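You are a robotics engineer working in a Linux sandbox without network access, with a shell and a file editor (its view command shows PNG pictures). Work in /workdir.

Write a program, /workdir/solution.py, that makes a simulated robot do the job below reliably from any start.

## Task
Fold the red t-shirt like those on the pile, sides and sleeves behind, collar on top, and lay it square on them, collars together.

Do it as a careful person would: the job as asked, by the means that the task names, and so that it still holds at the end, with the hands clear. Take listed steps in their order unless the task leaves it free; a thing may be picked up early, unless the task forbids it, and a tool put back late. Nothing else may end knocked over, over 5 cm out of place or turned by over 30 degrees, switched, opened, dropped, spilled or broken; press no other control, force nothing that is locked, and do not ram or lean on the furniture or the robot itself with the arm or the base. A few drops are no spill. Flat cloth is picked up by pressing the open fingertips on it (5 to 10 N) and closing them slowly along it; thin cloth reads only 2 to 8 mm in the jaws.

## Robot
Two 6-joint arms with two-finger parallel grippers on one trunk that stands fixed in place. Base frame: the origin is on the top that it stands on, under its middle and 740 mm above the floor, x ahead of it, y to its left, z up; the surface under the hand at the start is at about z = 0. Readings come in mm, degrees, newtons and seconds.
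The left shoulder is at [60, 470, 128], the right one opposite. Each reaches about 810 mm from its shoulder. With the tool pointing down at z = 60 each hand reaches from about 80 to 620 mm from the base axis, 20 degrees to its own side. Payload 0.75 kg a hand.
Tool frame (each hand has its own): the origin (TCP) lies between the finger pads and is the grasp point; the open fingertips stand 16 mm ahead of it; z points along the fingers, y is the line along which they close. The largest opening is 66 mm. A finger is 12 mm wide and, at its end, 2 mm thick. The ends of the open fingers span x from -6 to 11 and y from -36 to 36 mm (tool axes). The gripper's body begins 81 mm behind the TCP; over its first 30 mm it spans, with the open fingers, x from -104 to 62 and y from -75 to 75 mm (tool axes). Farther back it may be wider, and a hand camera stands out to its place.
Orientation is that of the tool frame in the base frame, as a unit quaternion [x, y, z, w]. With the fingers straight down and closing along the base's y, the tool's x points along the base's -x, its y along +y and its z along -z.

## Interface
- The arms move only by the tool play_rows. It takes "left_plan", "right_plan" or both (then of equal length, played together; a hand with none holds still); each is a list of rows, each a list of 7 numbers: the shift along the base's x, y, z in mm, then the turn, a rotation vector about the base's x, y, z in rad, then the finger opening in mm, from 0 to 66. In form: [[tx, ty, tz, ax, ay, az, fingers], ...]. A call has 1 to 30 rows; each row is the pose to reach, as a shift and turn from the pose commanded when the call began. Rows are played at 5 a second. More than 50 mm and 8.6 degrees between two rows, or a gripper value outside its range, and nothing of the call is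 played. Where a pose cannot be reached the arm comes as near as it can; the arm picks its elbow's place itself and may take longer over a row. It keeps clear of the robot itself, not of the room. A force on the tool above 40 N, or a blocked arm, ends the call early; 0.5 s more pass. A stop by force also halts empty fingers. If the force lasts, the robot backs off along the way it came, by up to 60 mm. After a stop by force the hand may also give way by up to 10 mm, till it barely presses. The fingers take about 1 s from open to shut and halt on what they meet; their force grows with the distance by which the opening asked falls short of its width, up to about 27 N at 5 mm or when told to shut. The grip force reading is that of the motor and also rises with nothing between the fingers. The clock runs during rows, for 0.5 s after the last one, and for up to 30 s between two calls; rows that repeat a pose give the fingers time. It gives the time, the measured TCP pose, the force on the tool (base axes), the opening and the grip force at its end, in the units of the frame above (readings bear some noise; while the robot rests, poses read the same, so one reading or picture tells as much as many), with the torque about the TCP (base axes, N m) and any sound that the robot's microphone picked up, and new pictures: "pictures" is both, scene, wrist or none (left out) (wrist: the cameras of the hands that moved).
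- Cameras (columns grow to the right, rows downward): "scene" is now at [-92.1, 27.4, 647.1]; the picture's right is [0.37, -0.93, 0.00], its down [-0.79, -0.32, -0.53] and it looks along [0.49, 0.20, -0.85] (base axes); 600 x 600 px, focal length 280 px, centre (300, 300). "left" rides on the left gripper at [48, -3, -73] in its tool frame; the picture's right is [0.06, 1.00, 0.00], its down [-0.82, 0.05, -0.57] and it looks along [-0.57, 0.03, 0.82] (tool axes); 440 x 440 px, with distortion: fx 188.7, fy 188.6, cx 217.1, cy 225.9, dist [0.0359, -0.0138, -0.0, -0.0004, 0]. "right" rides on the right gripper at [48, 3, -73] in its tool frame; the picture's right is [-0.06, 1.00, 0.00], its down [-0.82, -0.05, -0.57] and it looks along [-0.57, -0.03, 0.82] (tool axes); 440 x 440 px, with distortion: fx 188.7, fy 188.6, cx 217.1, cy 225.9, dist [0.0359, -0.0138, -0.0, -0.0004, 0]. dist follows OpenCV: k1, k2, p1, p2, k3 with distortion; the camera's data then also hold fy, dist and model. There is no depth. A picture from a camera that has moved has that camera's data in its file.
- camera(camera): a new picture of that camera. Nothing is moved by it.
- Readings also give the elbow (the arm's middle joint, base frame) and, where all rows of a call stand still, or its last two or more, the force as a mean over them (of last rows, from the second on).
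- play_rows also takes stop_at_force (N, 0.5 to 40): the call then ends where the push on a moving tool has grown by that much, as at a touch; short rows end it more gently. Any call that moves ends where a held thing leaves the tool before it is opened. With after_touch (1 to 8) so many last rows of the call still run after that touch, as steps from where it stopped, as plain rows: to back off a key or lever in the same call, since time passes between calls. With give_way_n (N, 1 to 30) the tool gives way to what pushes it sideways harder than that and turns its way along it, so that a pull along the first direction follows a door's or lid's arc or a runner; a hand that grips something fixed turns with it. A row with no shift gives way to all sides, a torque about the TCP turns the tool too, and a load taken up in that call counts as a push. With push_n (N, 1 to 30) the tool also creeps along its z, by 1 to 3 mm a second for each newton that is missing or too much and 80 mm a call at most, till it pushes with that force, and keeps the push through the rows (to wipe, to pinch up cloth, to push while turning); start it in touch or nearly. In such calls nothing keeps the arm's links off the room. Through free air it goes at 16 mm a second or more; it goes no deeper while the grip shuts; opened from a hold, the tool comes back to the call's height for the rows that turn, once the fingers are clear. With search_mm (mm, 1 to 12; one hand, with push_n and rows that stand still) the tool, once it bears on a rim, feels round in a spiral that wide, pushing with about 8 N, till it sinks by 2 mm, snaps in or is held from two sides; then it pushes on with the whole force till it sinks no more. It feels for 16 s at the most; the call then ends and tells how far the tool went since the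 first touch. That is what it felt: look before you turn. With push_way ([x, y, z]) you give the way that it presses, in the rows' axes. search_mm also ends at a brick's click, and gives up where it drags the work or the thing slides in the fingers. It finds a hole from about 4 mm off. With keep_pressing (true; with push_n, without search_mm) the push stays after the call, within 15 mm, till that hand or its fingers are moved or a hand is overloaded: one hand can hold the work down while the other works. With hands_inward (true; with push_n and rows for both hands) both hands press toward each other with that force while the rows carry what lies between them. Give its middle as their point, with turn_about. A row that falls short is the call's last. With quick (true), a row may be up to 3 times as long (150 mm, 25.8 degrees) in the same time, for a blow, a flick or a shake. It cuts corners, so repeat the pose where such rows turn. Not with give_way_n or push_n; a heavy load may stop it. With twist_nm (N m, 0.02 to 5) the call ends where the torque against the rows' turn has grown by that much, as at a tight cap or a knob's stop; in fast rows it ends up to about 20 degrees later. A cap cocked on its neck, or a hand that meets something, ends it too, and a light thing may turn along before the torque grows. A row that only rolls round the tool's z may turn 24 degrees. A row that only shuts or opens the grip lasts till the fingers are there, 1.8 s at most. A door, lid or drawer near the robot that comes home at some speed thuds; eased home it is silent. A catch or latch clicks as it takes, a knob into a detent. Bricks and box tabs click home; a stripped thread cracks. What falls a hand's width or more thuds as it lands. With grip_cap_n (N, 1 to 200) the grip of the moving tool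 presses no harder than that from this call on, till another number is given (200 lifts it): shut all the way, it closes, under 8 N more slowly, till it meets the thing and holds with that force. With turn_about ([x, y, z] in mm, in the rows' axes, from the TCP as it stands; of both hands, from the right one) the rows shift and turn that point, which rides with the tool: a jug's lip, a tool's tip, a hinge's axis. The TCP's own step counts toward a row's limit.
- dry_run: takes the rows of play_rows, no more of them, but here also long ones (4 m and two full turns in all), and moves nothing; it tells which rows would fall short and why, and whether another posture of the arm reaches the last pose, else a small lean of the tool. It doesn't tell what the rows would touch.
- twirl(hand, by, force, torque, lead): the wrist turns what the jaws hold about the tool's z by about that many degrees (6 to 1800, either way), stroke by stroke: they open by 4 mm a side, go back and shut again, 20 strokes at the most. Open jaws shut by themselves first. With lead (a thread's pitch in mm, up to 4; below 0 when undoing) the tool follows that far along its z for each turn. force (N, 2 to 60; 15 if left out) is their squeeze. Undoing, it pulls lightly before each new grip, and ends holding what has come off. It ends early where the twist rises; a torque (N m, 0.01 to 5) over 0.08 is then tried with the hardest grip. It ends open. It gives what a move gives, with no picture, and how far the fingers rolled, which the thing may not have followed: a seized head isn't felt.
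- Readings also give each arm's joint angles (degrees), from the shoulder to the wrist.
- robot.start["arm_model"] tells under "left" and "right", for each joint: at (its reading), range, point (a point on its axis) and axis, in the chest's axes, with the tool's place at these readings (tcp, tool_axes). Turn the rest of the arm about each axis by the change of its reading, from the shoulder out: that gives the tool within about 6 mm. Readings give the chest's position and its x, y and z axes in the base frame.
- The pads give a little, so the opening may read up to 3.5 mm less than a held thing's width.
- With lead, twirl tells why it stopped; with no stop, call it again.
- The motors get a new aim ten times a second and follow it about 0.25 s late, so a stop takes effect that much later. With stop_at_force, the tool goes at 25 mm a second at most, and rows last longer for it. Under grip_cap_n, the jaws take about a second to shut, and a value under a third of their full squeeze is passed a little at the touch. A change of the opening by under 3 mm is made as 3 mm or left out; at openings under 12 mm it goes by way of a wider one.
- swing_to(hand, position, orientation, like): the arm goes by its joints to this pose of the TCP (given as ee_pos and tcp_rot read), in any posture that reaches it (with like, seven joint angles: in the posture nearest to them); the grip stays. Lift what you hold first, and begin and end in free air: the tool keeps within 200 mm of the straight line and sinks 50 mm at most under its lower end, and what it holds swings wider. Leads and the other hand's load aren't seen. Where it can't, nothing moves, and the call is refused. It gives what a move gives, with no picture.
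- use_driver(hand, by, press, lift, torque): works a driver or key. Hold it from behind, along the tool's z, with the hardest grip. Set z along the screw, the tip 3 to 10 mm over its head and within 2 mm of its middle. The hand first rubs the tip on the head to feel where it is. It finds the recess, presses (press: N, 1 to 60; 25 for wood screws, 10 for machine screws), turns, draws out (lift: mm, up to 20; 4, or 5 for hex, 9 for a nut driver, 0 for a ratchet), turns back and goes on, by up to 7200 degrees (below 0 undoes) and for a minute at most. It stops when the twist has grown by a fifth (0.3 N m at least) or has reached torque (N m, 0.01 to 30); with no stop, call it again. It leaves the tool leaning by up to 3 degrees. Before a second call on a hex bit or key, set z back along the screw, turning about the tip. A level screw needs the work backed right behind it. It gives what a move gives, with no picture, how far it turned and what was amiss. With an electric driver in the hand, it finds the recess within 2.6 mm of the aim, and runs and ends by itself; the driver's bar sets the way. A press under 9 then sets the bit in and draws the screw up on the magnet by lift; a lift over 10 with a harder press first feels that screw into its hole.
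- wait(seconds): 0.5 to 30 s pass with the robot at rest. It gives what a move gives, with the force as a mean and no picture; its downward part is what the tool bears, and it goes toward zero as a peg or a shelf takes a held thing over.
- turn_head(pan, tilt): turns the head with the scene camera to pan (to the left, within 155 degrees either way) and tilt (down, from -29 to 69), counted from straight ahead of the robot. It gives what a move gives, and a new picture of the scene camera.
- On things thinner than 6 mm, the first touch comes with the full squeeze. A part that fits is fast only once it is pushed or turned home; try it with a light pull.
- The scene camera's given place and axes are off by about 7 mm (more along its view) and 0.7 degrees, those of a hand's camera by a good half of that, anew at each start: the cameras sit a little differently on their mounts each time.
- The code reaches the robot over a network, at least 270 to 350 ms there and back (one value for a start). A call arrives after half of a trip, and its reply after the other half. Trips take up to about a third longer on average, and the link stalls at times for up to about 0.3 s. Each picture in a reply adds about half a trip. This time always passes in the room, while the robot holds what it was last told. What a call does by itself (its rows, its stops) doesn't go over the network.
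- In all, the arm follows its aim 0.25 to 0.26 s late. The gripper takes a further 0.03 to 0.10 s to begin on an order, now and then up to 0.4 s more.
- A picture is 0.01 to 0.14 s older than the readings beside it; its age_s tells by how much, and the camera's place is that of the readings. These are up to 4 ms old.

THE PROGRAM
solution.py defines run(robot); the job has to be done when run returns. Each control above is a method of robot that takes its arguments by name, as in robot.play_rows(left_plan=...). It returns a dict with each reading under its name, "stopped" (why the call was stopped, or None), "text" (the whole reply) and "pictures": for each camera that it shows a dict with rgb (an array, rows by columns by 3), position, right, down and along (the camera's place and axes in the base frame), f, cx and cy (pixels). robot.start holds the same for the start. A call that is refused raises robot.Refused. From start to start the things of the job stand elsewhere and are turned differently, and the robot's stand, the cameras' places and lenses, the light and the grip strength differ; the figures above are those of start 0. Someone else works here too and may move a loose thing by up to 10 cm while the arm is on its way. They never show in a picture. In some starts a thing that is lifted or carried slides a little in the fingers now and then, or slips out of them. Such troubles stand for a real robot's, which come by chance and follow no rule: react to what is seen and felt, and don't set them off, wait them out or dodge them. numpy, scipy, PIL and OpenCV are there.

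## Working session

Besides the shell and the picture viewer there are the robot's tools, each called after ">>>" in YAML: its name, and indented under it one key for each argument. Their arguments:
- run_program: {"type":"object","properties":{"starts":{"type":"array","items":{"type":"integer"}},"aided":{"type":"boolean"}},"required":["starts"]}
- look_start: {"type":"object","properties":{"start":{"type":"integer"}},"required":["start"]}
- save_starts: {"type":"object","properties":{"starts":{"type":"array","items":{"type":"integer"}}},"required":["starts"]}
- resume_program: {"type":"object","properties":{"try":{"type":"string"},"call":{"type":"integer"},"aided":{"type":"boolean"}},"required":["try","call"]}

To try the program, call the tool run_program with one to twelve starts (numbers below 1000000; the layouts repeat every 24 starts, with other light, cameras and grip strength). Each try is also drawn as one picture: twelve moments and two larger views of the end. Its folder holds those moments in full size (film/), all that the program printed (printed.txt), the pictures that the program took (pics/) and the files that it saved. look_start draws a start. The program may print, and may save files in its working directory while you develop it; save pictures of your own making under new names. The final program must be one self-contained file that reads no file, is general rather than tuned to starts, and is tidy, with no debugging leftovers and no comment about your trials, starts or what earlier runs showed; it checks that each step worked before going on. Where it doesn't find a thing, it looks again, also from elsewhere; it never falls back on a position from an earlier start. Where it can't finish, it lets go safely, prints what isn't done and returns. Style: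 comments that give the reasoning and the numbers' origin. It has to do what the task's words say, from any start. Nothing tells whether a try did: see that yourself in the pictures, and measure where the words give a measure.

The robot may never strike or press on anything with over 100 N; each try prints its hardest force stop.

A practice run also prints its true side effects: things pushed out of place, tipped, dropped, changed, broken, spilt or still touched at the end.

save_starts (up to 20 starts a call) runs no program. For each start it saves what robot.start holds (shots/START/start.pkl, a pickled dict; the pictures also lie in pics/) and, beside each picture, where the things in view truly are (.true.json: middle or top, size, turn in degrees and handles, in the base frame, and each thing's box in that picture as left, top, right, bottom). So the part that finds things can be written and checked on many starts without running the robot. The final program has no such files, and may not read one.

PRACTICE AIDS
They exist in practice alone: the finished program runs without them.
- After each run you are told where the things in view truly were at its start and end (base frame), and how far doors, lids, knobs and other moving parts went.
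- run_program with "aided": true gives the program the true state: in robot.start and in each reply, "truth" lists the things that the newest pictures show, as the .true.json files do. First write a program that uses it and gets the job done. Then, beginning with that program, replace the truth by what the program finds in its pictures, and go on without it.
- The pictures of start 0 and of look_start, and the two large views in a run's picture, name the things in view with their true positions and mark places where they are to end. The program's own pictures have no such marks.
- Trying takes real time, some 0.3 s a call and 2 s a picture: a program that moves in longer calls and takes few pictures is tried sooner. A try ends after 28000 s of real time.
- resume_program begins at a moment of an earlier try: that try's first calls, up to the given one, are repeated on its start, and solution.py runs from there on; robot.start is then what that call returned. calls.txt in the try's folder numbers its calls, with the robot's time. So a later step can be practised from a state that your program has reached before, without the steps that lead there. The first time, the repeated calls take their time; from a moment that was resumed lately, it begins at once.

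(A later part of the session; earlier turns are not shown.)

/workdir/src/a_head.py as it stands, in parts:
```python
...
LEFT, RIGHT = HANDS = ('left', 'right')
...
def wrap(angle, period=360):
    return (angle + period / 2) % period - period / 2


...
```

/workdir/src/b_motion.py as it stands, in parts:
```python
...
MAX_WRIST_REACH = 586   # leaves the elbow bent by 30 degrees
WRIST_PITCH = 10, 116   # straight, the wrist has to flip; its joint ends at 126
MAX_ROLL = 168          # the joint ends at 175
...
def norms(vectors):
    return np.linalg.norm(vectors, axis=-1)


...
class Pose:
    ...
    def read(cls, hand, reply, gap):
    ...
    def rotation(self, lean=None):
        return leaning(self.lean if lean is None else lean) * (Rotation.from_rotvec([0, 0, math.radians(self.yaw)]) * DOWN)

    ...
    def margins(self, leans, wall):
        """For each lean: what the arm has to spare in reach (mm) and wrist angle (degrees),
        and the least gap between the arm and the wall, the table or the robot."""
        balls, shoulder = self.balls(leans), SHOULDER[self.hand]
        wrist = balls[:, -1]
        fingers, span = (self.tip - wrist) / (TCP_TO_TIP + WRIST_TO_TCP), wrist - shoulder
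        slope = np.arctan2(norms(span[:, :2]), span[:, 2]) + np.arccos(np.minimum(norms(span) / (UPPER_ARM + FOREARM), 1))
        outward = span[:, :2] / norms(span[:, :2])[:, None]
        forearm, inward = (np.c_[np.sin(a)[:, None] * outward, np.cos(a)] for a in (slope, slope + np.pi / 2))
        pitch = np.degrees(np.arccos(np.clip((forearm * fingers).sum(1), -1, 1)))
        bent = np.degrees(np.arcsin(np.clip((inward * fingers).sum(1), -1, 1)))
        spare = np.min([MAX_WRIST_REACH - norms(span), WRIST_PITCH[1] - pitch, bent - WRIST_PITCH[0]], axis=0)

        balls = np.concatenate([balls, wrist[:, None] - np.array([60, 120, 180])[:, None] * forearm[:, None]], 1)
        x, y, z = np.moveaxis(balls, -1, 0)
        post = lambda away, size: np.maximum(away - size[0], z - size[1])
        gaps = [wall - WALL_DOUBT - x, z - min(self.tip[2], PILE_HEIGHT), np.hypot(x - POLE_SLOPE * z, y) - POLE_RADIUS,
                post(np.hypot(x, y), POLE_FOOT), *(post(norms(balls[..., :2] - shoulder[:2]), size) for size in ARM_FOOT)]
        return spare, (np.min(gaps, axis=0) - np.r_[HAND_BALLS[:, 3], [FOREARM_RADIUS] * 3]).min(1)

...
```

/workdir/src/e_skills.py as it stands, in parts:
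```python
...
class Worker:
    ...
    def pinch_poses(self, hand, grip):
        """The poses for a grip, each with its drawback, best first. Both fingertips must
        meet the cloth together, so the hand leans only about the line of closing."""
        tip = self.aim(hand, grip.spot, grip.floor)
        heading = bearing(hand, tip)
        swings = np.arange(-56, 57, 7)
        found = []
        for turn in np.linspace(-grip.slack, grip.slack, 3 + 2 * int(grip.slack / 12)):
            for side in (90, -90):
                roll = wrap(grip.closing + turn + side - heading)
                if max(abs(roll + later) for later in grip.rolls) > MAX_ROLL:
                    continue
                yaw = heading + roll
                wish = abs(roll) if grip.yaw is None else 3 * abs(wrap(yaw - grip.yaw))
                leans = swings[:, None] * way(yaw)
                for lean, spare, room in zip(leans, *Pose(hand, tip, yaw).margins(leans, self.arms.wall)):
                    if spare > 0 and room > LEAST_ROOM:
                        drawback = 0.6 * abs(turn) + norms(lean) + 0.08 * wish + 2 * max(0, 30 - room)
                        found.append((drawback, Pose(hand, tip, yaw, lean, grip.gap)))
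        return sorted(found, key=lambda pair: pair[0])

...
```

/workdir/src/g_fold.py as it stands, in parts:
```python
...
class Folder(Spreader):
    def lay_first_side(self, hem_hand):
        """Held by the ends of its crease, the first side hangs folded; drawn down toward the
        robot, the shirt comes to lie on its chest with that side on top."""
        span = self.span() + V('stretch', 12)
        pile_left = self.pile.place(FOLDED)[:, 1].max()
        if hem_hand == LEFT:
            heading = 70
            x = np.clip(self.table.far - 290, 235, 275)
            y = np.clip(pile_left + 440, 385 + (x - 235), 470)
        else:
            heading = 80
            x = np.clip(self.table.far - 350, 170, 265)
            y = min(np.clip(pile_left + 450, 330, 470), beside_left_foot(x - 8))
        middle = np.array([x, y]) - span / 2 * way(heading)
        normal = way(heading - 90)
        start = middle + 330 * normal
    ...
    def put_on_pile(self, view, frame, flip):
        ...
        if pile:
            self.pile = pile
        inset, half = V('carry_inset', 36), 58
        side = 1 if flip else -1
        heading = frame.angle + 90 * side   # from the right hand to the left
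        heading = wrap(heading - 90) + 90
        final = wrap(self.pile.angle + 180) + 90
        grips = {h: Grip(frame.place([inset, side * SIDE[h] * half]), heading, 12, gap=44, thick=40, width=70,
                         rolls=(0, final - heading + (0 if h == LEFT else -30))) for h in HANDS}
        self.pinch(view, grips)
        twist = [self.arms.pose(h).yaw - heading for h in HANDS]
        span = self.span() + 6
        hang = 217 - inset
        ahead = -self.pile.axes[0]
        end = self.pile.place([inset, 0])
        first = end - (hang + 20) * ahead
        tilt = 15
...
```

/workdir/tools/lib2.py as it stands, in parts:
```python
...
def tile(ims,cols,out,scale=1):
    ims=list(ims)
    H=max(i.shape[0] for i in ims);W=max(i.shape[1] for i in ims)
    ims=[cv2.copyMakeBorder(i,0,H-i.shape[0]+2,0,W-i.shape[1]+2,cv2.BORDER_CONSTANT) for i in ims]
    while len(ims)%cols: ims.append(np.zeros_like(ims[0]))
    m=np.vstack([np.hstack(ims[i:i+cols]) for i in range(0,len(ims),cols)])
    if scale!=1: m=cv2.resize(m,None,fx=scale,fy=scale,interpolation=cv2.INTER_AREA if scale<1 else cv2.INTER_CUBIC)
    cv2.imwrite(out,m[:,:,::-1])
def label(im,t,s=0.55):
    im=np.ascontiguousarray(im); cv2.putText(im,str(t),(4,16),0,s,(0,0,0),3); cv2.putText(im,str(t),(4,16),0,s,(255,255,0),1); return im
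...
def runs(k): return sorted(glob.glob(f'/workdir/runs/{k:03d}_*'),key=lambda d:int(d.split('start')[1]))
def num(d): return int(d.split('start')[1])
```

```bash
cd /workdir && python3 - <<'E'
s=open('src/b_motion.py').read()
s=s.replace('''        spare = np.min([MAX_WRIST_REACH - norms(span), WRIST_PITCH[1] - pitch, bent - WRIST_PITCH[0]], axis=0)
''','''        seen_from_tool = self.rotation(leans).inv().apply(forearm)
        turned = self.yaw - self.bearing
        roll = turned + wrap(np.degrees(np.arctan2(-seen_from_tool[:, 1], -seen_from_tool[:, 0])) - turned)
        spare = np.min([MAX_WRIST_REACH - norms(span), WRIST_PITCH[1] - pitch, bent - WRIST_PITCH[0],
                        MAX_ROLL + 3 - np.abs(roll)], axis=0)
''')
open('src/b_motion.py','w').write(s)
s=open('src/e_skills.py').read()
s=s.replace('''                if max(abs(roll + later) for later in grip.rolls) > MAX_ROLL:
                    continue
                yaw = heading + roll
                wish = abs(roll) if grip.yaw is None''','''                most = max(abs(roll + later) for later in grip.rolls)
                if most > MAX_ROLL:
                    continue
                yaw = heading + roll
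                wish = most if grip.yaw is None''')
open('src/e_skills.py','w').write(s)
s=open('src/g_fold.py').read()
s=s.replace("rolls=(0, final - heading + (0 if h == LEFT else -30))","rolls=(0, final - heading + 40)")
s=s.replace("            heading = 70\n","            heading = np.clip(70 + 0.16 * (570 - self.table.far), 70, 78)\n")
open('src/g_fold.py','w').write(s)
E
tools/build.sh; for a in "left 520 40 -230 0" "right 520 40 -230 0" "right 620 215 -131 14" "right 570 107 -203 -28" "left 570 176 -184 26" "right 620 138 -198 28"; do set -- $a; echo == $a; FORCE="dict(hem_hand='$1')" python3 tools/mock.py $2 $3 $4 $5 2>&1 | grep -E "!!|SETB|Error|tilt|File|^end" | cut -c1-170; done
cat > tools/snaps.py <<'E'
# usage: snaps.py run tag[,nth] ... : tiles the debug snapshots; one row per start unless -c is given
import argparse,re
exec(open('/workdir/tools/lib2.py').read())
ap=argparse.ArgumentParser(); ap.add_argument('run',type=int); ap.add_argument('tags',nargs='+'); ap.add_argument('-s',default=''); ap.add_argument('-c',type=int,default=0)
ap.add_argument('-k',type=float,default=1); ap.add_argument('-o',default='out/a.png'); ap.add_argument('-p',action='store_true')
a=ap.parse_args(); ims=[]
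for d in runs(a.run):
    if a.s and str(num(d)) not in a.s.split(','): continue
    for tag in a.tags:
        t,_,n=tag.partition(','); fs=sorted(f for f in glob.glob(d+'/snap_*.jpg') if re.fullmatch(t,os.path.basename(f)[9:-4]))
        if n: fs=fs[int(n):][:1]
        for f in fs: ims.append(label(cv2.imread(f)[:,:,::-1].copy(),f'{num(d)} {os.path.basename(f)[5:-4].lstrip("0")}',0.42))
        if not fs and a.p: ims.append(np.zeros((10,10,3),np.uint8))
tile(ims,a.c or 4,a.o,a.k)
E
```

```text
built
== left 520 40 -230 0
end 110.50000000000001 110.5 #37 end real 4
== right 520 40 -230 0
end 109.70000000000002 109.7 #37 end real 4
== right 620 215 -131 14
end 107.70000000000002 107.7 #37 end real 4
== right 570 107 -203 -28
end 108.7 108.7 #37 end real 4
== left 570 176 -184 26
end 108.5 108.5 #37 end real 4
== right 620 138 -198 28
end 107.70000000000002 107.7 #37 end real 4
```

>>> run_program:
  starts: [0,1,3,4,6,7,8,9,10,13,16,17]
  aided: true

```text
start 0: the program ran to its end; ended at 111 s after 28 calls; force stops 0; side effects: none; picture: runs/010_start0/film.png
truly, at the start (base frame, mm): red t-shirt middle [222.0, 184.0, 32.0], its own corners (two of the hem, then the upper outer ends) [[177.0, 192.0, 2.0], [220.0, 171.0, 1.0], [262.0, 101.0, 1.0], [225.0, 293.0, 4.0]], the middle of its top edge [276.0, 205.0, 2.0], 21% lying open; softener bottle middle [600.0, -510.0, 125.0], turned -98.0 degrees; laundry soap middle [610.0, -400.0, 18.0], turned -78.0 degrees; folded blue t-shirt middle [255.0, -141.0, 31.0], turned -99.0 degrees; folded green t-shirt middle [252.0, -154.0, 10.0], turned -101.0 degrees
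truly, at the end (base frame, mm): red t-shirt middle [293.0, 124.0, 12.0], its own corners (two of the hem, then the upper outer ends) [[181.0, -82.0, 57.0], [397.0, 72.0, 11.0], [206.0, 362.0, 9.0], [478.0, 18.0, 9.0]], the middle of its top edge [380.0, 260.0, 2.0], 57% lying open; plastic bowl middle [540.0, 650.0, 48.0], turned -90.0 degrees; folded blue t-shirt middle [255.0, -141.0, 31.0], turned -99.0 degrees; folded green t-shirt middle [252.0, -154.0, 10.0], turned -101.0 degrees; softener bottle middle [600.0, -510.0, 125.0], turned -98.0 degrees; laundry soap middle [610.0, -400.0, 18.0], turned -78.0 degrees
no spread

start 1: the program ran to its end; ended at 142 s after 38 calls; force stops 0; side effects: none; picture: runs/010_start1/film.png
truly, at the start (base frame, mm): red t-shirt middle [90.0, 149.0, 32.0], its own corners (two of the hem, then the upper outer ends) [[44.0, 151.0, 2.0], [90.0, 135.0, 1.0], [141.0, 72.0, 1.0], [78.0, 257.0, 4.0]], the middle of its top edge [140.0, 176.0, 2.0], 21% lying open; softener bottle middle [550.0, -560.0, 125.0], turned -98.0 degrees; laundry soap middle [560.0, -450.0, 18.0], turned -78.0 degrees; plastic bowl middle [490.0, 600.0, 48.0], turned -90.0 degrees; folded blue t-shirt middle [118.0, -197.0, 31.0], turned -79.0 degrees; folded green t-shirt middle [120.0, -199.0, 10.0], turned -82.0 degrees
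truly, at the end (base frame, mm): red t-shirt middle [249.0, 88.0, 8.0], its own corners (two of the hem, then the upper outer ends) [[315.0, 142.0, 6.0], [154.0, 340.0, 4.0], [454.0, 182.0, 8.0], [218.0, -119.0, 42.0]], the middle of its top edge [352.0, -44.0, 2.0], 63% lying open; plastic bowl middle [490.0, 600.0, 48.0], turned -90.0 degrees; folded blue t-shirt middle [93.0, -222.0, 31.0], turned -75.0 degrees; folded green t-shirt middle [107.0, -215.0, 10.0], turned -80.0 degrees; softener bottle middle [550.0, -560.0, 125.0], turned -98.0 degrees; laundry soap middle [560.0, -450.0, 18.0], turned -78.0 degrees
no spread

start 3: the program ran to its end; ended at 101 s after 29 calls; force stops 0; side effects: none; picture: runs/010_start3/film.png
truly, at the start (base frame, mm): red t-shirt middle [169.0, 197.0, 32.0], its own corners (two of the hem, then the upper outer ends) [[124.0, 209.0, 2.0], [165.0, 183.0, 1.0], [200.0, 110.0, 1.0], [182.0, 305.0, 4.0]], the middle of its top edge [224.0, 212.0, 2.0], 21% lying open; softener bottle middle [600.0, -510.0, 125.0], turned -98.0 degrees; laundry soap middle [610.0, -400.0, 18.0], turned -78.0 degrees; plastic bowl middle [540.0, 650.0, 48.0], turned -90.0 degrees; folded blue t-shirt middle [182.0, -163.0, 31.0], turned -92.0 degrees; folded green t-shirt middle [180.0, -174.0, 10.0], turned -95.0 degrees
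truly, at the end (base frame, mm): red t-shirt middle [307.0, 220.0, 12.0], its own corners (two of the hem, then the upper outer ends) [[257.0, 246.0, 33.0], [224.0, -8.0, 2.0], [388.0, 297.0, 15.0], [496.0, 264.0, 1.0]], the middle of its top edge [312.0, 385.0, 2.0], 44% lying open; folded blue t-shirt middle [182.0, -166.0, 31.0], turned -92.0 degrees; folded green t-shirt middle [180.0, -175.0, 10.0], turned -95.0 degrees; laundry soap middle [610.0, -400.0, 18.0], turned -78.0 degrees; plastic bowl middle [540.0, 650.0, 48.0], turned -90.0 degrees
end 100.6 100.6 #29 SETBACK the fingers shut on nothing

start 4: the program ran to its end; ended at 132 s after 36 calls; force stops 1, the hardest at 51 N; side effects: none; picture: runs/010_start4/film.png
truly, at the start (base frame, mm): red t-shirt middle [93.0, 211.0, 32.0], its own corners (two of the hem, then the upper outer ends) [[48.0, 223.0, 2.0], [89.0, 197.0, 1.0], [125.0, 125.0, 1.0], [105.0, 319.0, 4.0]], the middle of its top edge [148.0, 227.0, 2.0], 21% lying open; softener bottle middle [500.0, -510.0, 125.0], turned -98.0 degrees; laundry soap middle [510.0, -400.0, 18.0], turned -78.0 degrees; folded blue t-shirt middle [79.0, -213.0, 31.0], turned -97.0 degrees
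truly, at the end (base frame, mm): red t-shirt middle [261.0, 195.0, 9.0], its own corners (two of the hem, then the upper outer ends) [[278.0, 430.0, 2.0], [157.0, 226.0, 14.0], [415.0, 69.0, 1.0], [305.0, 93.0, 15.0]], the middle of its top edge [182.0, 44.0, 4.0], 50% lying open; plastic bowl middle [440.0, 650.0, 48.0], turned -90.0 degrees
end 132.1 132.1 #36 SETBACK the fingers did not get down to the cloth

start 6: the program ran to its end; ended at 114 s after 31 calls; force stops 1, the hardest at 40 N; side effects: none; picture: runs/010_start6/film.png
truly, at the start (base frame, mm): red t-shirt middle [129.0, 221.0, 32.0], its own corners (two of the hem, then the upper outer ends) [[85.0, 237.0, 2.0], [124.0, 208.0, 1.0], [154.0, 133.0, 1.0], [149.0, 328.0, 4.0]], the middle of its top edge [185.0, 233.0, 2.0], 21% lying open; softener bottle middle [550.0, -510.0, 125.0], turned -98.0 degrees; laundry soap middle [560.0, -400.0, 18.0], turned -78.0 degrees; folded blue t-shirt middle [215.0, -131.0, 31.0], turned -76.0 degrees; plastic bowl middle [490.0, 650.0, 48.0], turned -90.0 degrees; folded green t-shirt middle [217.0, -133.0, 10.0], turned -78.0 degrees
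truly, at the end (base frame, mm): red t-shirt middle [304.0, 111.0, 16.0], its own corners (two of the hem, then the upper outer ends) [[266.0, 45.0, 11.0], [216.0, -72.0, 43.0], [520.0, 22.0, 10.0], [166.0, 315.0, 17.0]], the middle of its top edge [394.0, 255.0, 2.0], 66% lying open; plastic bowl middle [490.0, 650.0, 48.0], turned -90.0 degrees; folded blue t-shirt middle [215.0, -131.0, 31.0], turned -76.0 degrees; softener bottle middle [550.0, -510.0, 125.0], turned -98.0 degrees; folded green t-shirt middle [217.0, -133.0, 10.0], turned -78.0 degrees; laundry soap middle [560.0, -400.0, 18.0], turned -78.0 degrees
no spread

start 7: the program ran to its end; ended at 92 s after 22 calls; force stops 0; side effects: none; picture: runs/010_start7/film.png
truly, at the start (base frame, mm): red t-shirt middle [105.0, 160.0, 32.0], its own corners (two of the hem, then the upper outer ends) [[58.0, 159.0, 2.0], [105.0, 145.0, 1.0], [158.0, 85.0, 1.0], [87.0, 267.0, 4.0]], the middle of its top edge [153.0, 189.0, 2.0], 21% lying open; softener bottle middle [550.0, -560.0, 125.0], turned -98.0 degrees; laundry soap middle [560.0, -450.0, 18.0], turned -78.0 degrees; plastic bowl middle [490.0, 600.0, 48.0], turned -90.0 degrees
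truly, at the end (base frame, mm): red t-shirt middle [258.0, 65.0, 7.0], its own corners (two of the hem, then the upper outer ends) [[187.0, 321.0, 15.0], [397.0, 200.0, 2.0], [338.0, -124.0, 6.0], [369.0, 36.0, 3.0]], the middle of its top edge [210.0, -113.0, 21.0], 61% lying open; plastic bowl middle [490.0, 600.0, 48.0], turned -90.0 degrees; folded blue t-shirt middle [28.0, -253.0, 31.0], turned -88.0 degrees; folded green t-shirt middle [27.0, -260.0, 10.0], turned -90.0 degrees; softener bottle middle [550.0, -560.0, 125.0], turned -98.0 degrees; laundry soap middle [560.0, -450.0, 18.0], turned -78.0 degrees
no spread

start 8: the program ran to its end; ended at 106 s after 28 calls; force stops 0; side effects: none; picture: runs/010_start8/film.png
truly, at the start (base frame, mm): red t-shirt middle [74.0, 167.0, 32.0], its own corners (two of the hem, then the upper outer ends) [[28.0, 173.0, 2.0], [72.0, 153.0, 1.0], [117.0, 86.0, 1.0], [71.0, 276.0, 4.0]], the middle of its top edge [126.0, 190.0, 2.0], 21% lying open; softener bottle middle [550.0, -460.0, 125.0], turned -98.0 degrees; laundry soap middle [560.0, -350.0, 18.0], turned -78.0 degrees; plastic bowl middle [490.0, 700.0, 48.0], turned -90.0 degrees; folded blue t-shirt middle [134.0, -191.0, 31.0], turned -71.0 degrees; folded green t-shirt middle [137.0, -197.0, 10.0], turned -73.0 degrees
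truly, at the end (base frame, mm): red t-shirt middle [255.0, 101.0, 10.0], its own corners (two of the hem, then the upper outer ends) [[392.0, 85.0, 2.0], [225.0, -81.0, 2.0], [303.0, -54.0, 1.0], [179.0, 347.0, 19.0]], the middle of its top edge [339.0, 192.0, 2.0], 49% lying open; folded blue t-shirt middle [126.0, -213.0, 31.0], turned -75.0 degrees; plastic bowl middle [490.0, 700.0, 48.0], turned -90.0 degrees; folded green t-shirt middle [134.0, -204.0, 10.0], turned -75.0 degrees; softener bottle middle [550.0, -460.0, 125.0], turned -98.0 degrees; laundry soap middle [560.0, -350.0, 18.0], turned -78.0 degrees
no spread

start 9: the program ran to its end; ended at 112 s after 30 calls; force stops 0; side effects: none; picture: runs/010_start9/film.png
truly, at the start (base frame, mm): red t-shirt middle [22.0, 209.0, 32.0], its own corners (two of the hem, then the upper outer ends) [[-20.0, 227.0, 2.0], [17.0, 196.0, 1.0], [41.0, 119.0, 1.0], [50.0, 314.0, 4.0]], the middle of its top edge [79.0, 216.0, 2.0], 21% lying open; softener bottle middle [500.0, -510.0, 125.0], turned -98.0 degrees; laundry soap middle [510.0, -400.0, 18.0], turned -78.0 degrees; plastic bowl middle [440.0, 650.0, 48.0], turned -90.0 degrees
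truly, at the end (base frame, mm): red t-shirt middle [214.0, 66.0, 14.0], its own corners (two of the hem, then the upper outer ends) [[185.0, 261.0, 5.0], [268.0, 131.0, 22.0], [127.0, -111.0, 43.0], [389.0, 105.0, 6.0]], the middle of its top edge [193.0, 76.0, 2.0], 41% lying open; plastic bowl middle [440.0, 650.0, 48.0], turned -90.0 degrees; softener bottle middle [500.0, -510.0, 125.0], turned -98.0 degrees; folded blue t-shirt middle [86.0, -187.0, 31.0], turned -93.0 degrees; laundry soap middle [510.0, -400.0, 18.0], turned -78.0 degrees; folded green t-shirt middle [84.0, -198.0, 10.0], turned -95.0 degrees
no spread

start 10: the program ran to its end; ended at 146 s after 37 calls; force stops 0; side effects: none; picture: runs/010_start10/film.png
truly, at the start (base frame, mm): red t-shirt middle [144.0, 50.0, 32.0], its own corners (two of the hem, then the upper outer ends) [[98.0, 50.0, 2.0], [144.0, 36.0, 1.0], [198.0, -26.0, 1.0], [128.0, 157.0, 4.0]], the middle of its top edge [194.0, 79.0, 2.0], 21% lying open; softener bottle middle [550.0, -560.0, 125.0], turned -98.0 degrees; laundry soap middle [560.0, -450.0, 18.0], turned -78.0 degrees; folded blue t-shirt middle [70.0, -214.0, 31.0], turned -88.0 degrees
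truly, at the end (base frame, mm): red t-shirt middle [296.0, 193.0, 12.0], its own corners (two of the hem, then the upper outer ends) [[264.0, 210.0, 37.0], [235.0, -41.0, 2.0], [369.0, 274.0, 16.0], [502.0, 247.0, 7.0]], the middle of its top edge [290.0, 358.0, 2.0], 42% lying open; plastic bowl middle [490.0, 600.0, 48.0], turned -90.0 degrees; folded blue t-shirt middle [70.0, -214.0, 31.0], turned -88.0 degrees; folded green t-shirt middle [70.0, -222.0, 10.0], turned -91.0 degrees; laundry soap middle [560.0, -450.0, 18.0], turned -78.0 degrees
end 146.3 146.3 #37 SETBACK the fingers shut on nothing

start 13: the program ran to its end; ended at 134 s after 38 calls; force stops 0; side effects: none; picture: runs/010_start13/film.png
truly, at the start (base frame, mm): red t-shirt middle [56.0, 166.0, 32.0], its own corners (two of the hem, then the upper outer ends) [[15.0, 187.0, 2.0], [50.0, 154.0, 1.0], [70.0, 75.0, 1.0], [90.0, 269.0, 4.0]], the middle of its top edge [113.0, 170.0, 2.0], 21% lying open; softener bottle middle [450.0, -560.0, 125.0], turned -98.0 degrees; laundry soap middle [460.0, -450.0, 18.0], turned -78.0 degrees; plastic bowl middle [390.0, 600.0, 48.0], turned -90.0 degrees
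truly, at the end (base frame, mm): red t-shirt middle [165.0, 73.0, 12.0], its own corners (two of the hem, then the upper outer ends) [[67.0, 307.0, 4.0], [257.0, 107.0, 10.0], [113.0, -134.0, 54.0], [376.0, 132.0, 8.0]], the middle of its top edge [163.0, 46.0, 2.0], 47% lying open; plastic bowl middle [390.0, 600.0, 48.0], turned -90.0 degrees; softener bottle middle [450.0, -560.0, 125.0], turned -98.0 degrees; laundry soap middle [460.0, -450.0, 18.0], turned -78.0 degrees; folded blue t-shirt middle [64.0, -201.0, 31.0], turned -109.0 degrees; folded green t-shirt middle [59.0, -206.0, 10.0], turned -112.0 degrees
no spread

start 16: the program ran to its end; ended at 119 s after 34 calls; force stops 0; side effects: none; picture: runs/010_start16/film.png
truly, at the start (base frame, mm): red t-shirt middle [15.0, 179.0, 32.0], its own corners (two of the hem, then the upper outer ends) [[-31.0, 172.0, 2.0], [17.0, 165.0, 1.0], [79.0, 113.0, 1.0], [-18.0, 283.0, 4.0]], the middle of its top edge [59.0, 216.0, 2.0], 21% lying open; softener bottle middle [500.0, -510.0, 125.0], turned -98.0 degrees; laundry soap middle [510.0, -400.0, 18.0], turned -78.0 degrees; folded blue t-shirt middle [107.0, -203.0, 31.0], turned -118.0 degrees; folded green t-shirt middle [100.0, -205.0, 10.0], turned -121.0 degrees
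truly, at the end (base frame, mm): red t-shirt middle [248.0, 181.0, 10.0], its own corners (two of the hem, then the upper outer ends) [[190.0, 202.0, 39.0], [166.0, -39.0, 5.0], [322.0, 261.0, 10.0], [439.0, 211.0, 1.0]], the middle of its top edge [255.0, 344.0, 2.0], 45% lying open; folded blue t-shirt middle [102.0, -220.0, 31.0], turned -120.0 degrees; folded green t-shirt middle [99.0, -211.0, 10.0], turned -121.0 degrees; laundry soap middle [510.0, -400.0, 18.0], turned -78.0 degrees; softener bottle middle [500.0, -510.0, 125.0], turned -98.0 degrees
end 119.0 119.0 #34 SETBACK the fingers shut on nothing

start 17: the program ran to its end; ended at 91 s after 24 calls; force stops 0; side effects: none; picture: runs/010_start17/film.png
truly, at the start (base frame, mm): red t-shirt middle [243.0, 183.0, 32.0], its own corners (two of the hem, then the upper outer ends) [[199.0, 169.0, 2.0], [248.0, 169.0, 1.0], [316.0, 126.0, 1.0], [197.0, 281.0, 4.0]], the middle of its top edge [282.0, 225.0, 2.0], 21% lying open; softener bottle middle [600.0, -510.0, 125.0], turned -98.0 degrees; laundry soap middle [610.0, -400.0, 18.0], turned -78.0 degrees; folded blue t-shirt middle [243.0, -93.0, 31.0], turned -113.0 degrees; folded green t-shirt middle [237.0, -95.0, 10.0], turned -115.0 degrees
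truly, at the end (base frame, mm): red t-shirt middle [273.0, 138.0, 16.0], its own corners (two of the hem, then the upper outer ends) [[170.0, 374.0, 2.0], [354.0, 210.0, 8.0], [190.0, -81.0, 60.0], [480.0, 213.0, 10.0]], the middle of its top edge [350.0, -6.0, 12.0], 59% lying open; plastic bowl middle [540.0, 650.0, 48.0], turned -90.0 degrees; folded blue t-shirt middle [242.0, -93.0, 31.0], turned -113.0 degrees; folded green t-shirt middle [237.0, -95.0, 10.0], turned -115.0 degrees; softener bottle middle [600.0, -510.0, 125.0], turned -98.0 degrees; laundry soap middle [610.0, -400.0, 18.0], turned -78.0 degrees
no spread
```

```bash
cd /workdir; for d in $(ls -d runs/010_* | sort -t t -k3 -n); do echo "== $d"; grep -E "SETB|stopped| top | hem |one_side|strip|shift None" $d/log.txt | cut -c1-130; done; python3 tools/snaps.py 10 'top|hem|trail' -s 0,1,6,7 -c 6 -k 0.85
```

```text
== runs/010_start0
 28.5 #8 top [381. 193.] -154 4.2 1.0 7.1
 28.5 #8 SETBACK the shirt did not open
 69.7 #17 top [176. 135.] 21 4.8 0.93 8.7
 69.7 #17 SETBACK the shirt did not open
105.7 #26 top [388. 257.] -134 2.7 1.0 0.7
105.7 #26 SETBACK the shirt lies the wrong way up
== runs/010_start1
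 29.6 #8 hem [434.  67.] 171 2.1
 44.2 #12 top [ 222. -104.] 31 5.4 0.48 4.4
 44.2 #12 SETBACK the shirt did not open
 78.7 #20 top [172. 208.] -7 4.5 1.0 8.8
 78.7 #20 SETBACK the shirt did not open
122.8 #32 hem [469. 169.] -177 3.2
136.5 #36 top [353. -43.] 134 4.5 0.63 1.7
136.5 #36 SETBACK the shirt did not open
== runs/010_start3
 31.9 #8 hem [439.  31.] 179 5.8
 31.9 #8 top [412. 223.] -150 1.3 1.0 5.4
 45.4 #12 hem [481. 135.] -177 3.2
 59.5 #16 top [357. 243.] -132 2.4 1.0 0.9
 83.1 #23 one_side [350. 388.] -101 from [360. 414.] -100 8.0
100.6 #29 SETBACK the fingers shut on nothing
== runs/010_start4
 29.2 #8 hem [422.  36.] 174 2.6
 43.0 #12 top [280. -79.] 120 1.7 0.59 1.2
 43.0 #12 SETBACK the shirt did not open
 79.8 #20 hem [423.  79.] 177 3.6
 93.3 #24 top [272. -56.] 119 2.7 0.96 2.2
119.7 #31 one_side [217.  20.] 76 from [224.   9.] 72 9.1
132.1 #36 stopped stopped in row 6 (left hand): the force on the tool passed its limit at 51 N (the readings are from after the st
132.1 #36 SETBACK the fingers did not get down to the cloth
== runs/010_start6
 33.0 #8 top [427. 239.] -140 3.7 1.0 1.6
 33.0 #8 SETBACK the shirt did not open
 68.4 #17 top [376. 256.] -135 1.3 1.0 2.4
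 68.4 #17 SETBACK the shirt lies the wrong way up
103.2 #26 top [411. 267.] -129 2.5 1.0 1.1
109.3 #29 stopped stopped in row 3 (right hand): the force on the tool passed its limit at 40 N (the readings are from after the s
109.3 #29 SETBACK the fingers did not get down to the cloth
== runs/010_start7
 36.1 #8 hem [462. 116.] 178 2.0
 54.4 #12 top [174.  57.] 12 6.0 1.0 9.1
 54.4 #12 SETBACK the shirt did not open
 87.3 #20 top [158. 205.] -17 6.9 1.0 7.1
 87.3 #20 SETBACK the shirt did not open
== runs/010_start8
 36.1 #8 top [431. 271.] -132 4.2 1.0 1.5
 36.1 #8 SETBACK the shirt did not open
 70.9 #17 top [359. 273.] -130 1.2 1.0 2.2
 70.9 #17 SETBACK the shirt lies the wrong way up
101.6 #26 top [182. 212.] -7 4.7 1.0 10.9
101.6 #26 SETBACK the shirt did not open
== runs/010_start9
 32.4 #8 top [328. 150.] -154 2.4 1.0 4.7
 46.0 #12 hem [435.  58.] 179 1.3
 60.1 #16 top [131. 190.] -10 4.7 0.81 7.8
 60.1 #16 SETBACK the shirt did not open
 93.6 #24 hem [418.  41.] 175 1.8
107.6 #28 top [137. 175.] -10 5.2 0.85 10.0
107.6 #28 SETBACK the shirt did not open
== runs/010_start10
 32.6 #8 top [185. 199.] -4 5.3 1.0 11.5
 32.6 #8 SETBACK the shirt did not open
 71.5 #16 top [383. -38.] 137 2.3 0.89 1.8
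 86.2 #20 hem [477. 105.] 177 1.1
100.7 #24 top [350. 247.] -126 2.8 1.0 2.9
128.0 #31 one_side [336. 383.] -98 from [358. 368.] -100 9.2
146.3 #37 SETBACK the fingers shut on nothing
== runs/010_start13
 28.2 #8 hem [359.  26.] 172 1.9
 41.5 #12 top [106. -67.] 21 4.2 0.85 7.0
 41.5 #12 SETBACK the shirt did not open
 70.5 #20 hem [380.  90.] -178 2.1
 85.0 #24 top [257. -74.] 123 1.3 0.7 1.4
 85.0 #24 SETBACK the shirt did not open
114.9 #32 hem [385.  65.] -180 1.0
129.1 #36 top [ 98. -43.] -2 4.1 1.0 9.3
129.1 #36 SETBACK the shirt did not open
== runs/010_start16
 35.2 #9 top [369. 177.] -148 4.4 1.0 2.1
 35.2 #9 SETBACK the shirt did not open
 65.5 #17 hem [414.  45.] 171 1.7
 79.3 #21 top [307. 215.] -131 1.6 1.0 1.8
101.3 #28 one_side [291. 363.] -103 from [308. 380.] -100 7.8
119.0 #34 SETBACK the fingers shut on nothing
== runs/010_start17
 20.1 #5 SETBACK the shirt did not trail out
 54.3 #14 top [416. 254.] -137 2.5 1.0 1.3
 72.3 #18 hem [485. 129.] -179 3.0
 86.4 #22 top [445.  71.] 146 3.6 1.0 8.0
 86.4 #22 SETBACK the shirt did not open
```

View /workdir/out/a.png

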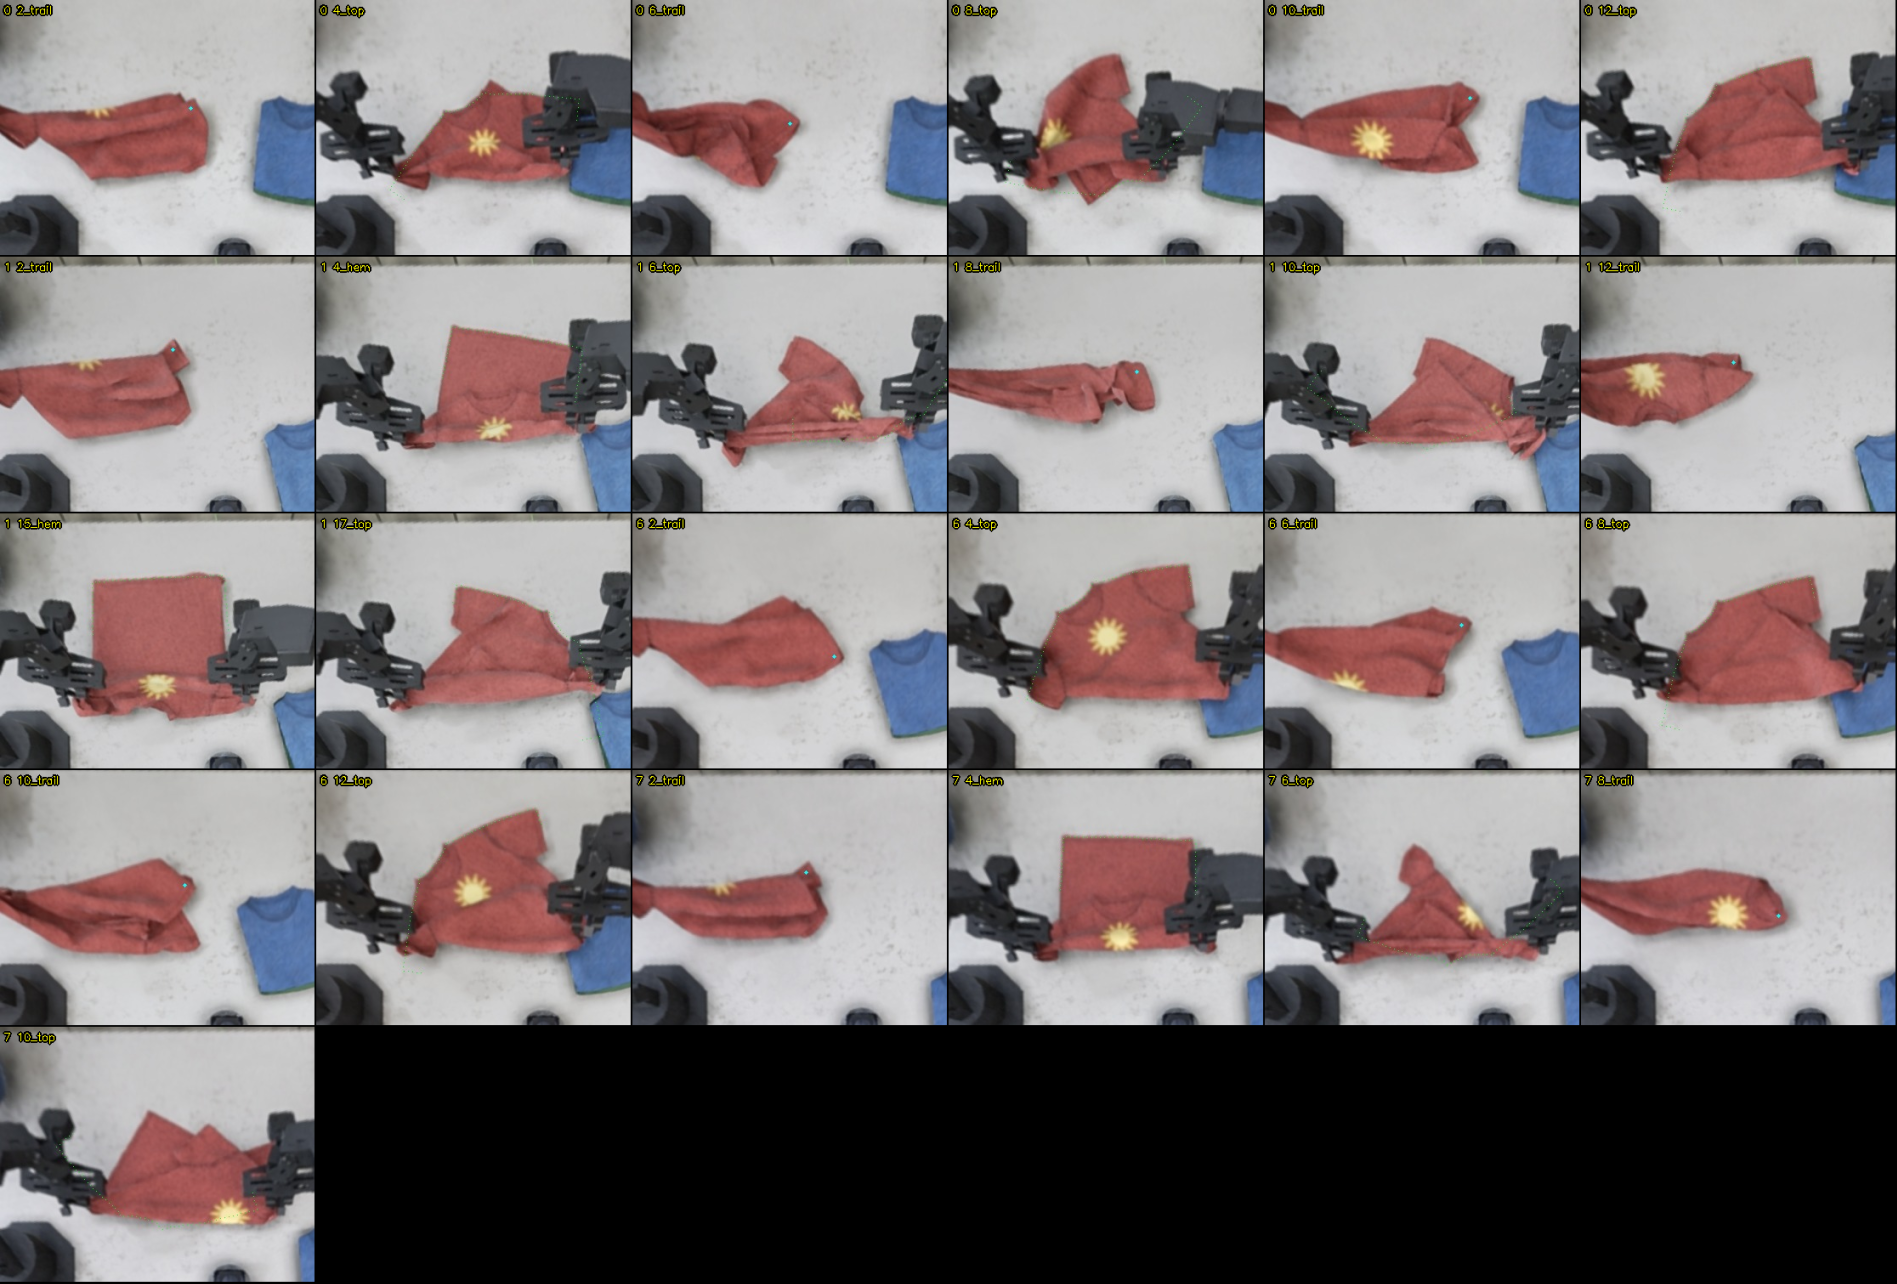

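```bash
cd /workdir && python3 tools/snaps.py 10 'top,-1' rawhung laid one_side -s 3,4,10,16 -c 4 -k 1; grep -h -E "hung|laid|across" runs/010_start{3,4,10,16}/log.txt | cut -c1-220
```

```text
 31.9 #8 across 372 real 306 l [196. 333.  40.] F[ 6. -6. -1.] w2.3/32.9 r [200. -50.  26.] F[2. 8. 1.] w3.2/33.0 [[396, 122, 2], [168, -71, 6], [428, -17, 8], [198, 329, 47]] [396.0, 223.0, 2.0] 70.0
 45.4 #12 across 415 real 461 l [196. 327.  41.] F[ 6. -6. -1.] w2.3/32.9 r [202. -95.  68.] F[ 5. 13. -1.] w2.3/32.9 [[464, 281, 12], [438, 0, 2], [203, -89, 68], [198, 323, 47]] [314.0, 121.0, 6.0] 80.0
 59.5 #16 across 415 real 615 l [196. 329.  41.] F[ 5. -7. -1.] w2.2/32.4 r [199. -94.  67.] F[ 5. 14. -0.] w2.0/32.5 [[328, 46, 11], [202, -118, 61], [456, 8, 7], [198, 325, 48]] [339.0, 242.0, 2.0] 87.0
 73.6 #20 hung 339 real 782 l [566. 316. 367.] F[-14.   5. -11.] w3.1/32.5 r [555. -18. 376.] F[-14. -13. -10.] w2.0/32.8 [[584, 200, 332], [554, -36, 317], [621, 273, 258], [501, 273, 45]] [552.0, 339.0, 289.0] 385.0
 77.6 #21 laid real 828 l [267. 375.  27.] F[ 3. -1.  3.] w3.1/32.9 r [207.  35.  30.] F[-0.  3.  4.] w2.0/33.6 [[265, 244, 35], [205, 1, 13], [388, 298, 15], [496, 264, 1]] [312.0, 385.0, 3.0] 45.0
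 29.2 #8 across 419 real 252 l [138. 290.  41.] F[ 1. -3.  3.] w2.3/30.0 r [ 141. -138.   69.] F[ 4. 11. -1.] w3.2/32.7 [[438, 192, 2], [397, -107, 2], [151, -141, 68], [156, 284, 47]] [246.0, 58.0, 6.0] 93.0
 43.0 #12 across 415 real 402 l [141. 291.  43.] F[ 2. -5. -0.] w2.7/33.0 r [ 135. -123.   81.] F[ 2. 12. -1.] w3.2/32.5 [[154, 320, 61], [280, 118, 10], [145, -126, 80], [425, 134, 9]] [269.0, -74.0, 2.0] 104.0
 79.8 #20 across 400 real 731 l [136. 293.  40.] F[ 2. -3.  2.] w3.2/4.1 r [ 143. -114.   36.] F[1. 2. 3.] w3.2/6.9 [[438, 236, 2], [416, -66, 4], [131, -119, 39], [151, 288, 49]] [261.0, 86.0, 6.0] 61.0
 93.3 #24 across 415 real 861 l [139. 294.  38.] F[ 3. -6.  0.] w3.2/32.7 r [ 137. -127.   75.] F[ 3. 12. -1.] w3.4/7.7 [[124, 333, 45], [274, 127, 12], [126, -132, 78], [422, 154, 13]] [265.0, -52.0, 2.0] 98.0
110.6 #28 hung 352 real 1087 l [504. 319. 377.] F[-10.   4.  -9.] w3.2/33.0 r [494. -25. 369.] F[-13. -12. -12.] w3.4/6.0 [[488, 342, 329], [502, 98, 371], [450, 26, 57], [547, 7, 246]] [468.0, -53.0, 306.0] 393.0
114.7 #29 laid real 1144 l [271. 422.  23.] F[ 3. -2.  2.] w3.2/33.0 r [161.  78.  21.] F[  0. -16.   1.] w3.4/6.1 [[269, 438, 2], [174, 221, 32], [415, 69, 1], [305, 93, 16]] [181.0, 44.0, 9.0] 40.0
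 32.6 #8 across 374 real 329 l [190. 325.  40.] F[ 6. -6.  0.] w2.3/27.0 r [198. -61.  25.] F[ 4. 12. -2.] w2.5/27.5 [[408, 116, 2], [254, -84, 19], [241, -71, 40], [196, 331, 46]] [329.0, 145.0, 6.0] 63.0
 71.5 #16 across 432 real 681 l [191. 324.  42.] F[ 5. -6. -0.] w3.1/2.6 r [ 190. -117.   29.] F[ 3.  8. -1.] w3.1/5.0 [[192, 329, 44], [394, 122, 10], [180, -118, 40], [462, 213, 3]] [370.0, -31.0, 2.0] 55.0
 86.2 #20 across 415 real 832 l [193. 331.  40.] F[ 6. -6. -0.] w2.9/27.4 r [191. -87.  39.] F[ 5. 11. -2.] w2.7/3.4 [[482, 257, 3], [465, -47, 2], [182, -88, 50], [196, 337, 39]] [280.0, 113.0, 6.0] 63.0
100.7 #24 across 415 real 982 l [189. 323.  42.] F[ 6. -6.  0.] w2.9/26.9 r [ 192. -100.   28.] F[ 4. 11. -2.] w2.2/26.7 [[372, 66, 16], [179, -137, 36], [474, 22, 10], [192, 329, 40]] [343.0, 247.0, 2.0] 57.0
118.9 #28 hung 349 real 1280 l [564. 278. 372.] F[ 7. -4.  9.] w3.4/7.3 r [552. -64. 381.] F[-3. -3. -0.] w2.2/26.7 [[597, 166, 346], [548, -94, 345], [590, 242, 238], [505, 249, 64]] [561.0, 306.0, 306.0] 388.0
123.2 #29 laid real 1339 l [262. 332.  25.] F[ 2. -2.  5.] w3.4/6.8 r [203. -20.  27.] F[0. 1. 5.] w2.2/27.2 [[273, 209, 42], [197, -40, 3], [369, 274, 17], [502, 247, 7]] [291.0, 359.0, 2.0] 44.0
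 35.2 #9 across 417 real 299 l [144. 295.  44.] F[ 4. -8. -0.] w2.7/5.0 r [ 143. -127.   69.] F[ 4. 12. -2.] w3.8/32.4 [[177, -37, 1], [148, -141, 68], [405, -93, 6], [154, 284, 52]] [356.0, 163.0, 2.0] 89.0
 65.5 #17 across 373 real 582 l [147. 293.  41.] F[ 3. -5.  2.] w2.8/33.5 r [144. -90.  31.] F[0. 3. 3.] w3.4/33.1 [[435, 184, 4], [382, -122, 6], [139, -103, 29], [154, 284, 49]] [269.0, 88.0, 8.0] 62.0
 79.3 #21 across 415 real 750 l [140. 290.  42.] F[-0. -1.  4.] w2.8/32.9 r [ 142. -128.   72.] F[ 3. 12. -1.] w3.2/33.0 [[291, -2, 11], [122, -167, 78], [405, -38, 7], [148, 281, 50]] [298.0, 199.0, 2.0] 91.0
 92.5 #25 hung 345 real 884 l [512. 287. 370.] F[-4.  2. -3.] w2.7/33.0 r [500. -56. 377.] F[-8. -6. -5.] w2.9/33.4 [[546, 148, 358], [484, -94, 335], [555, 243, 261], [439, 219, 65]] [498.0, 301.0, 301.0] 392.0
 96.5 #26 laid real 928 l [215. 345.  27.] F[ 0. -2.  5.] w2.7/32.4 r [155.  -7.  24.] F[ -1. -11.   2.] w2.9/33.2 [[226, 198, 41], [145, -41, 10], [322, 262, 10], [439, 211, 1]] [255.0, 344.0, 3.0] 46.0
```

View /workdir/out/a.png

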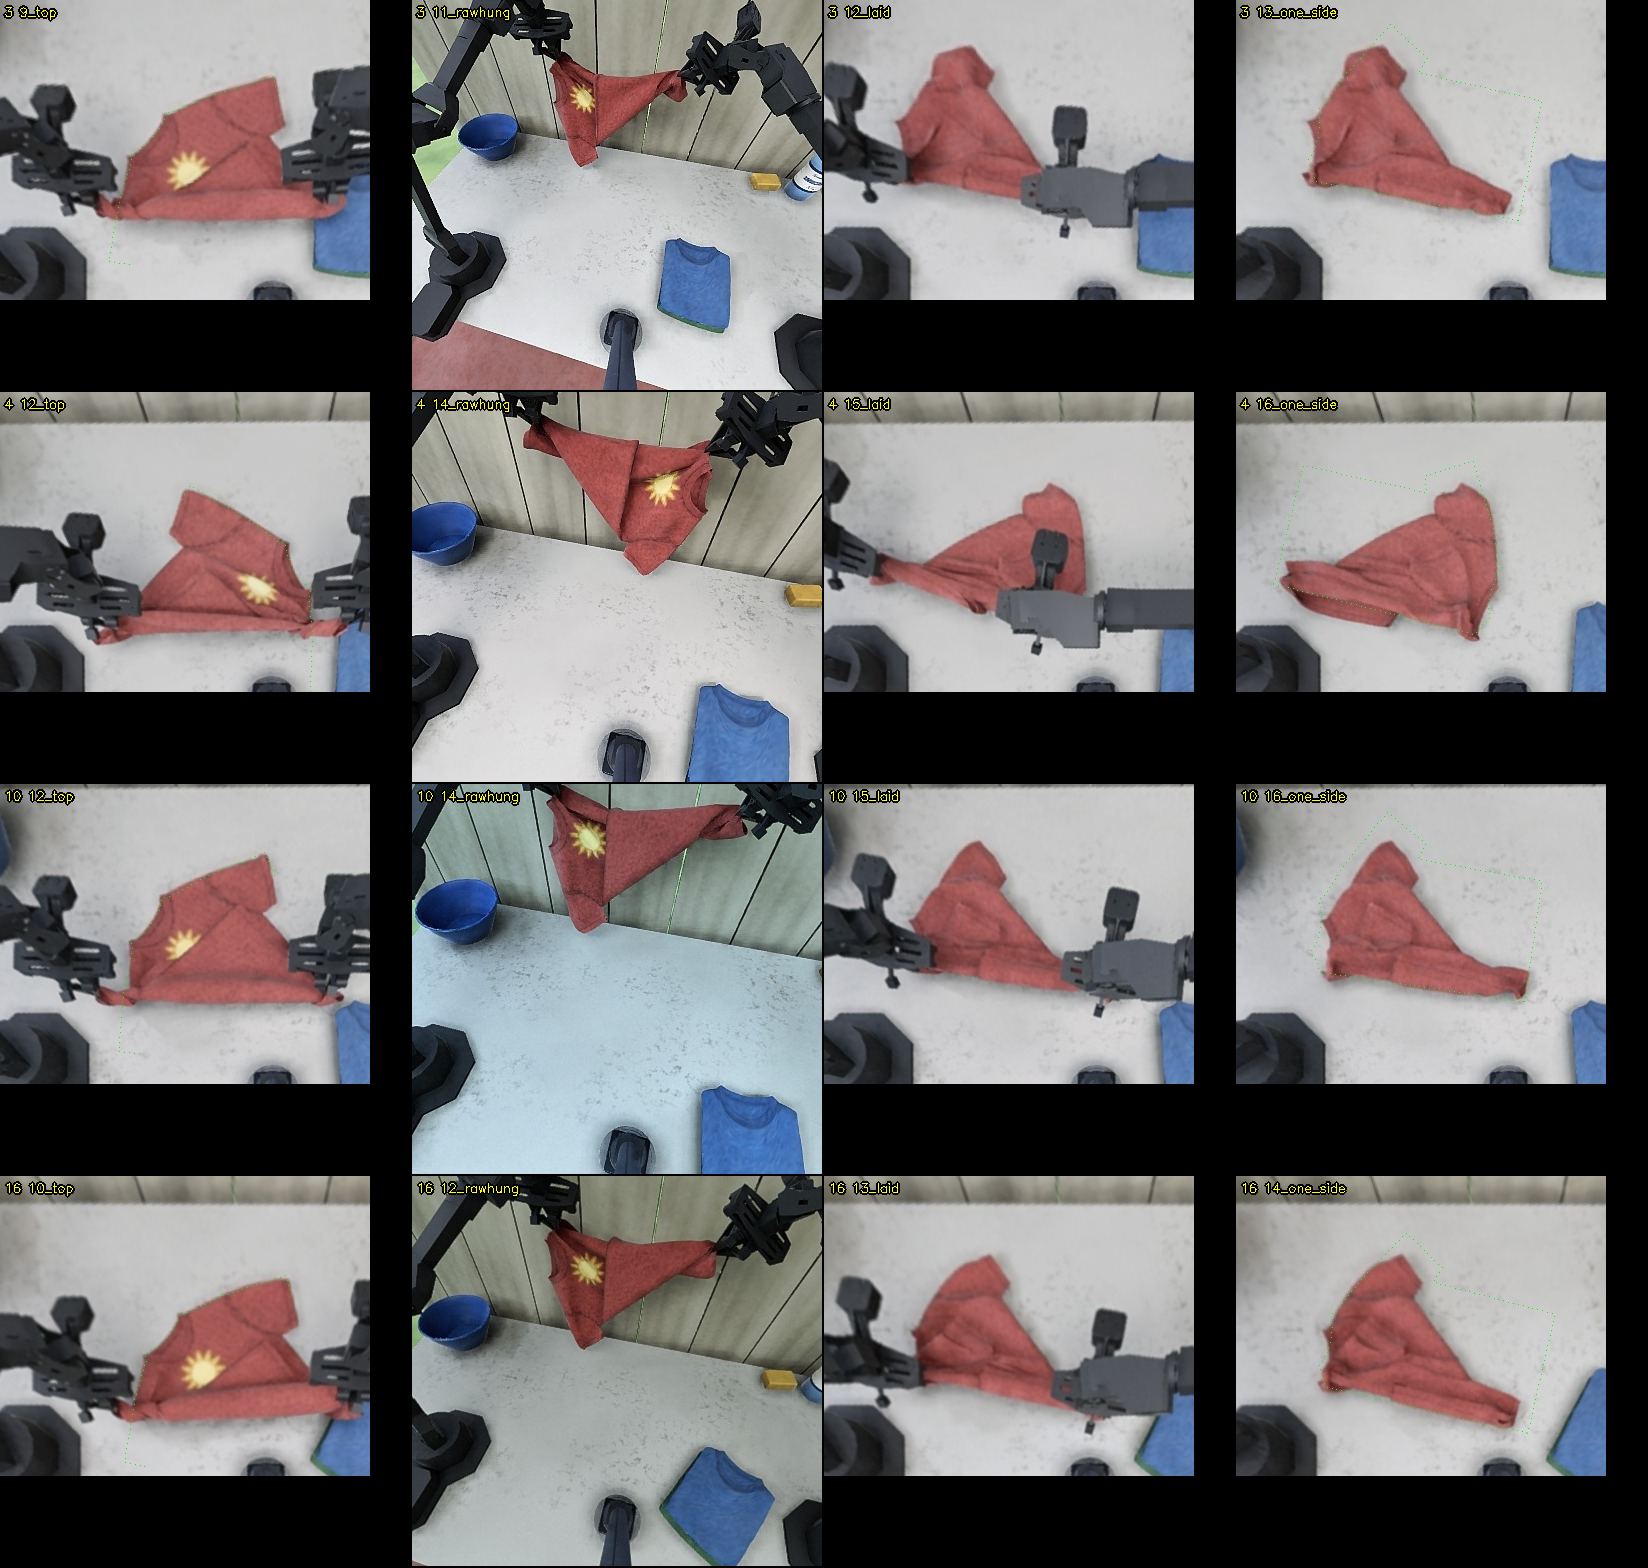

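```bash
cd /workdir && python3 tools/snaps.py 10 'top|hem|trail' -s 3,4,8,9,10,13,16,17 -c 8 -k 0.64
```

```text
(no output)
```

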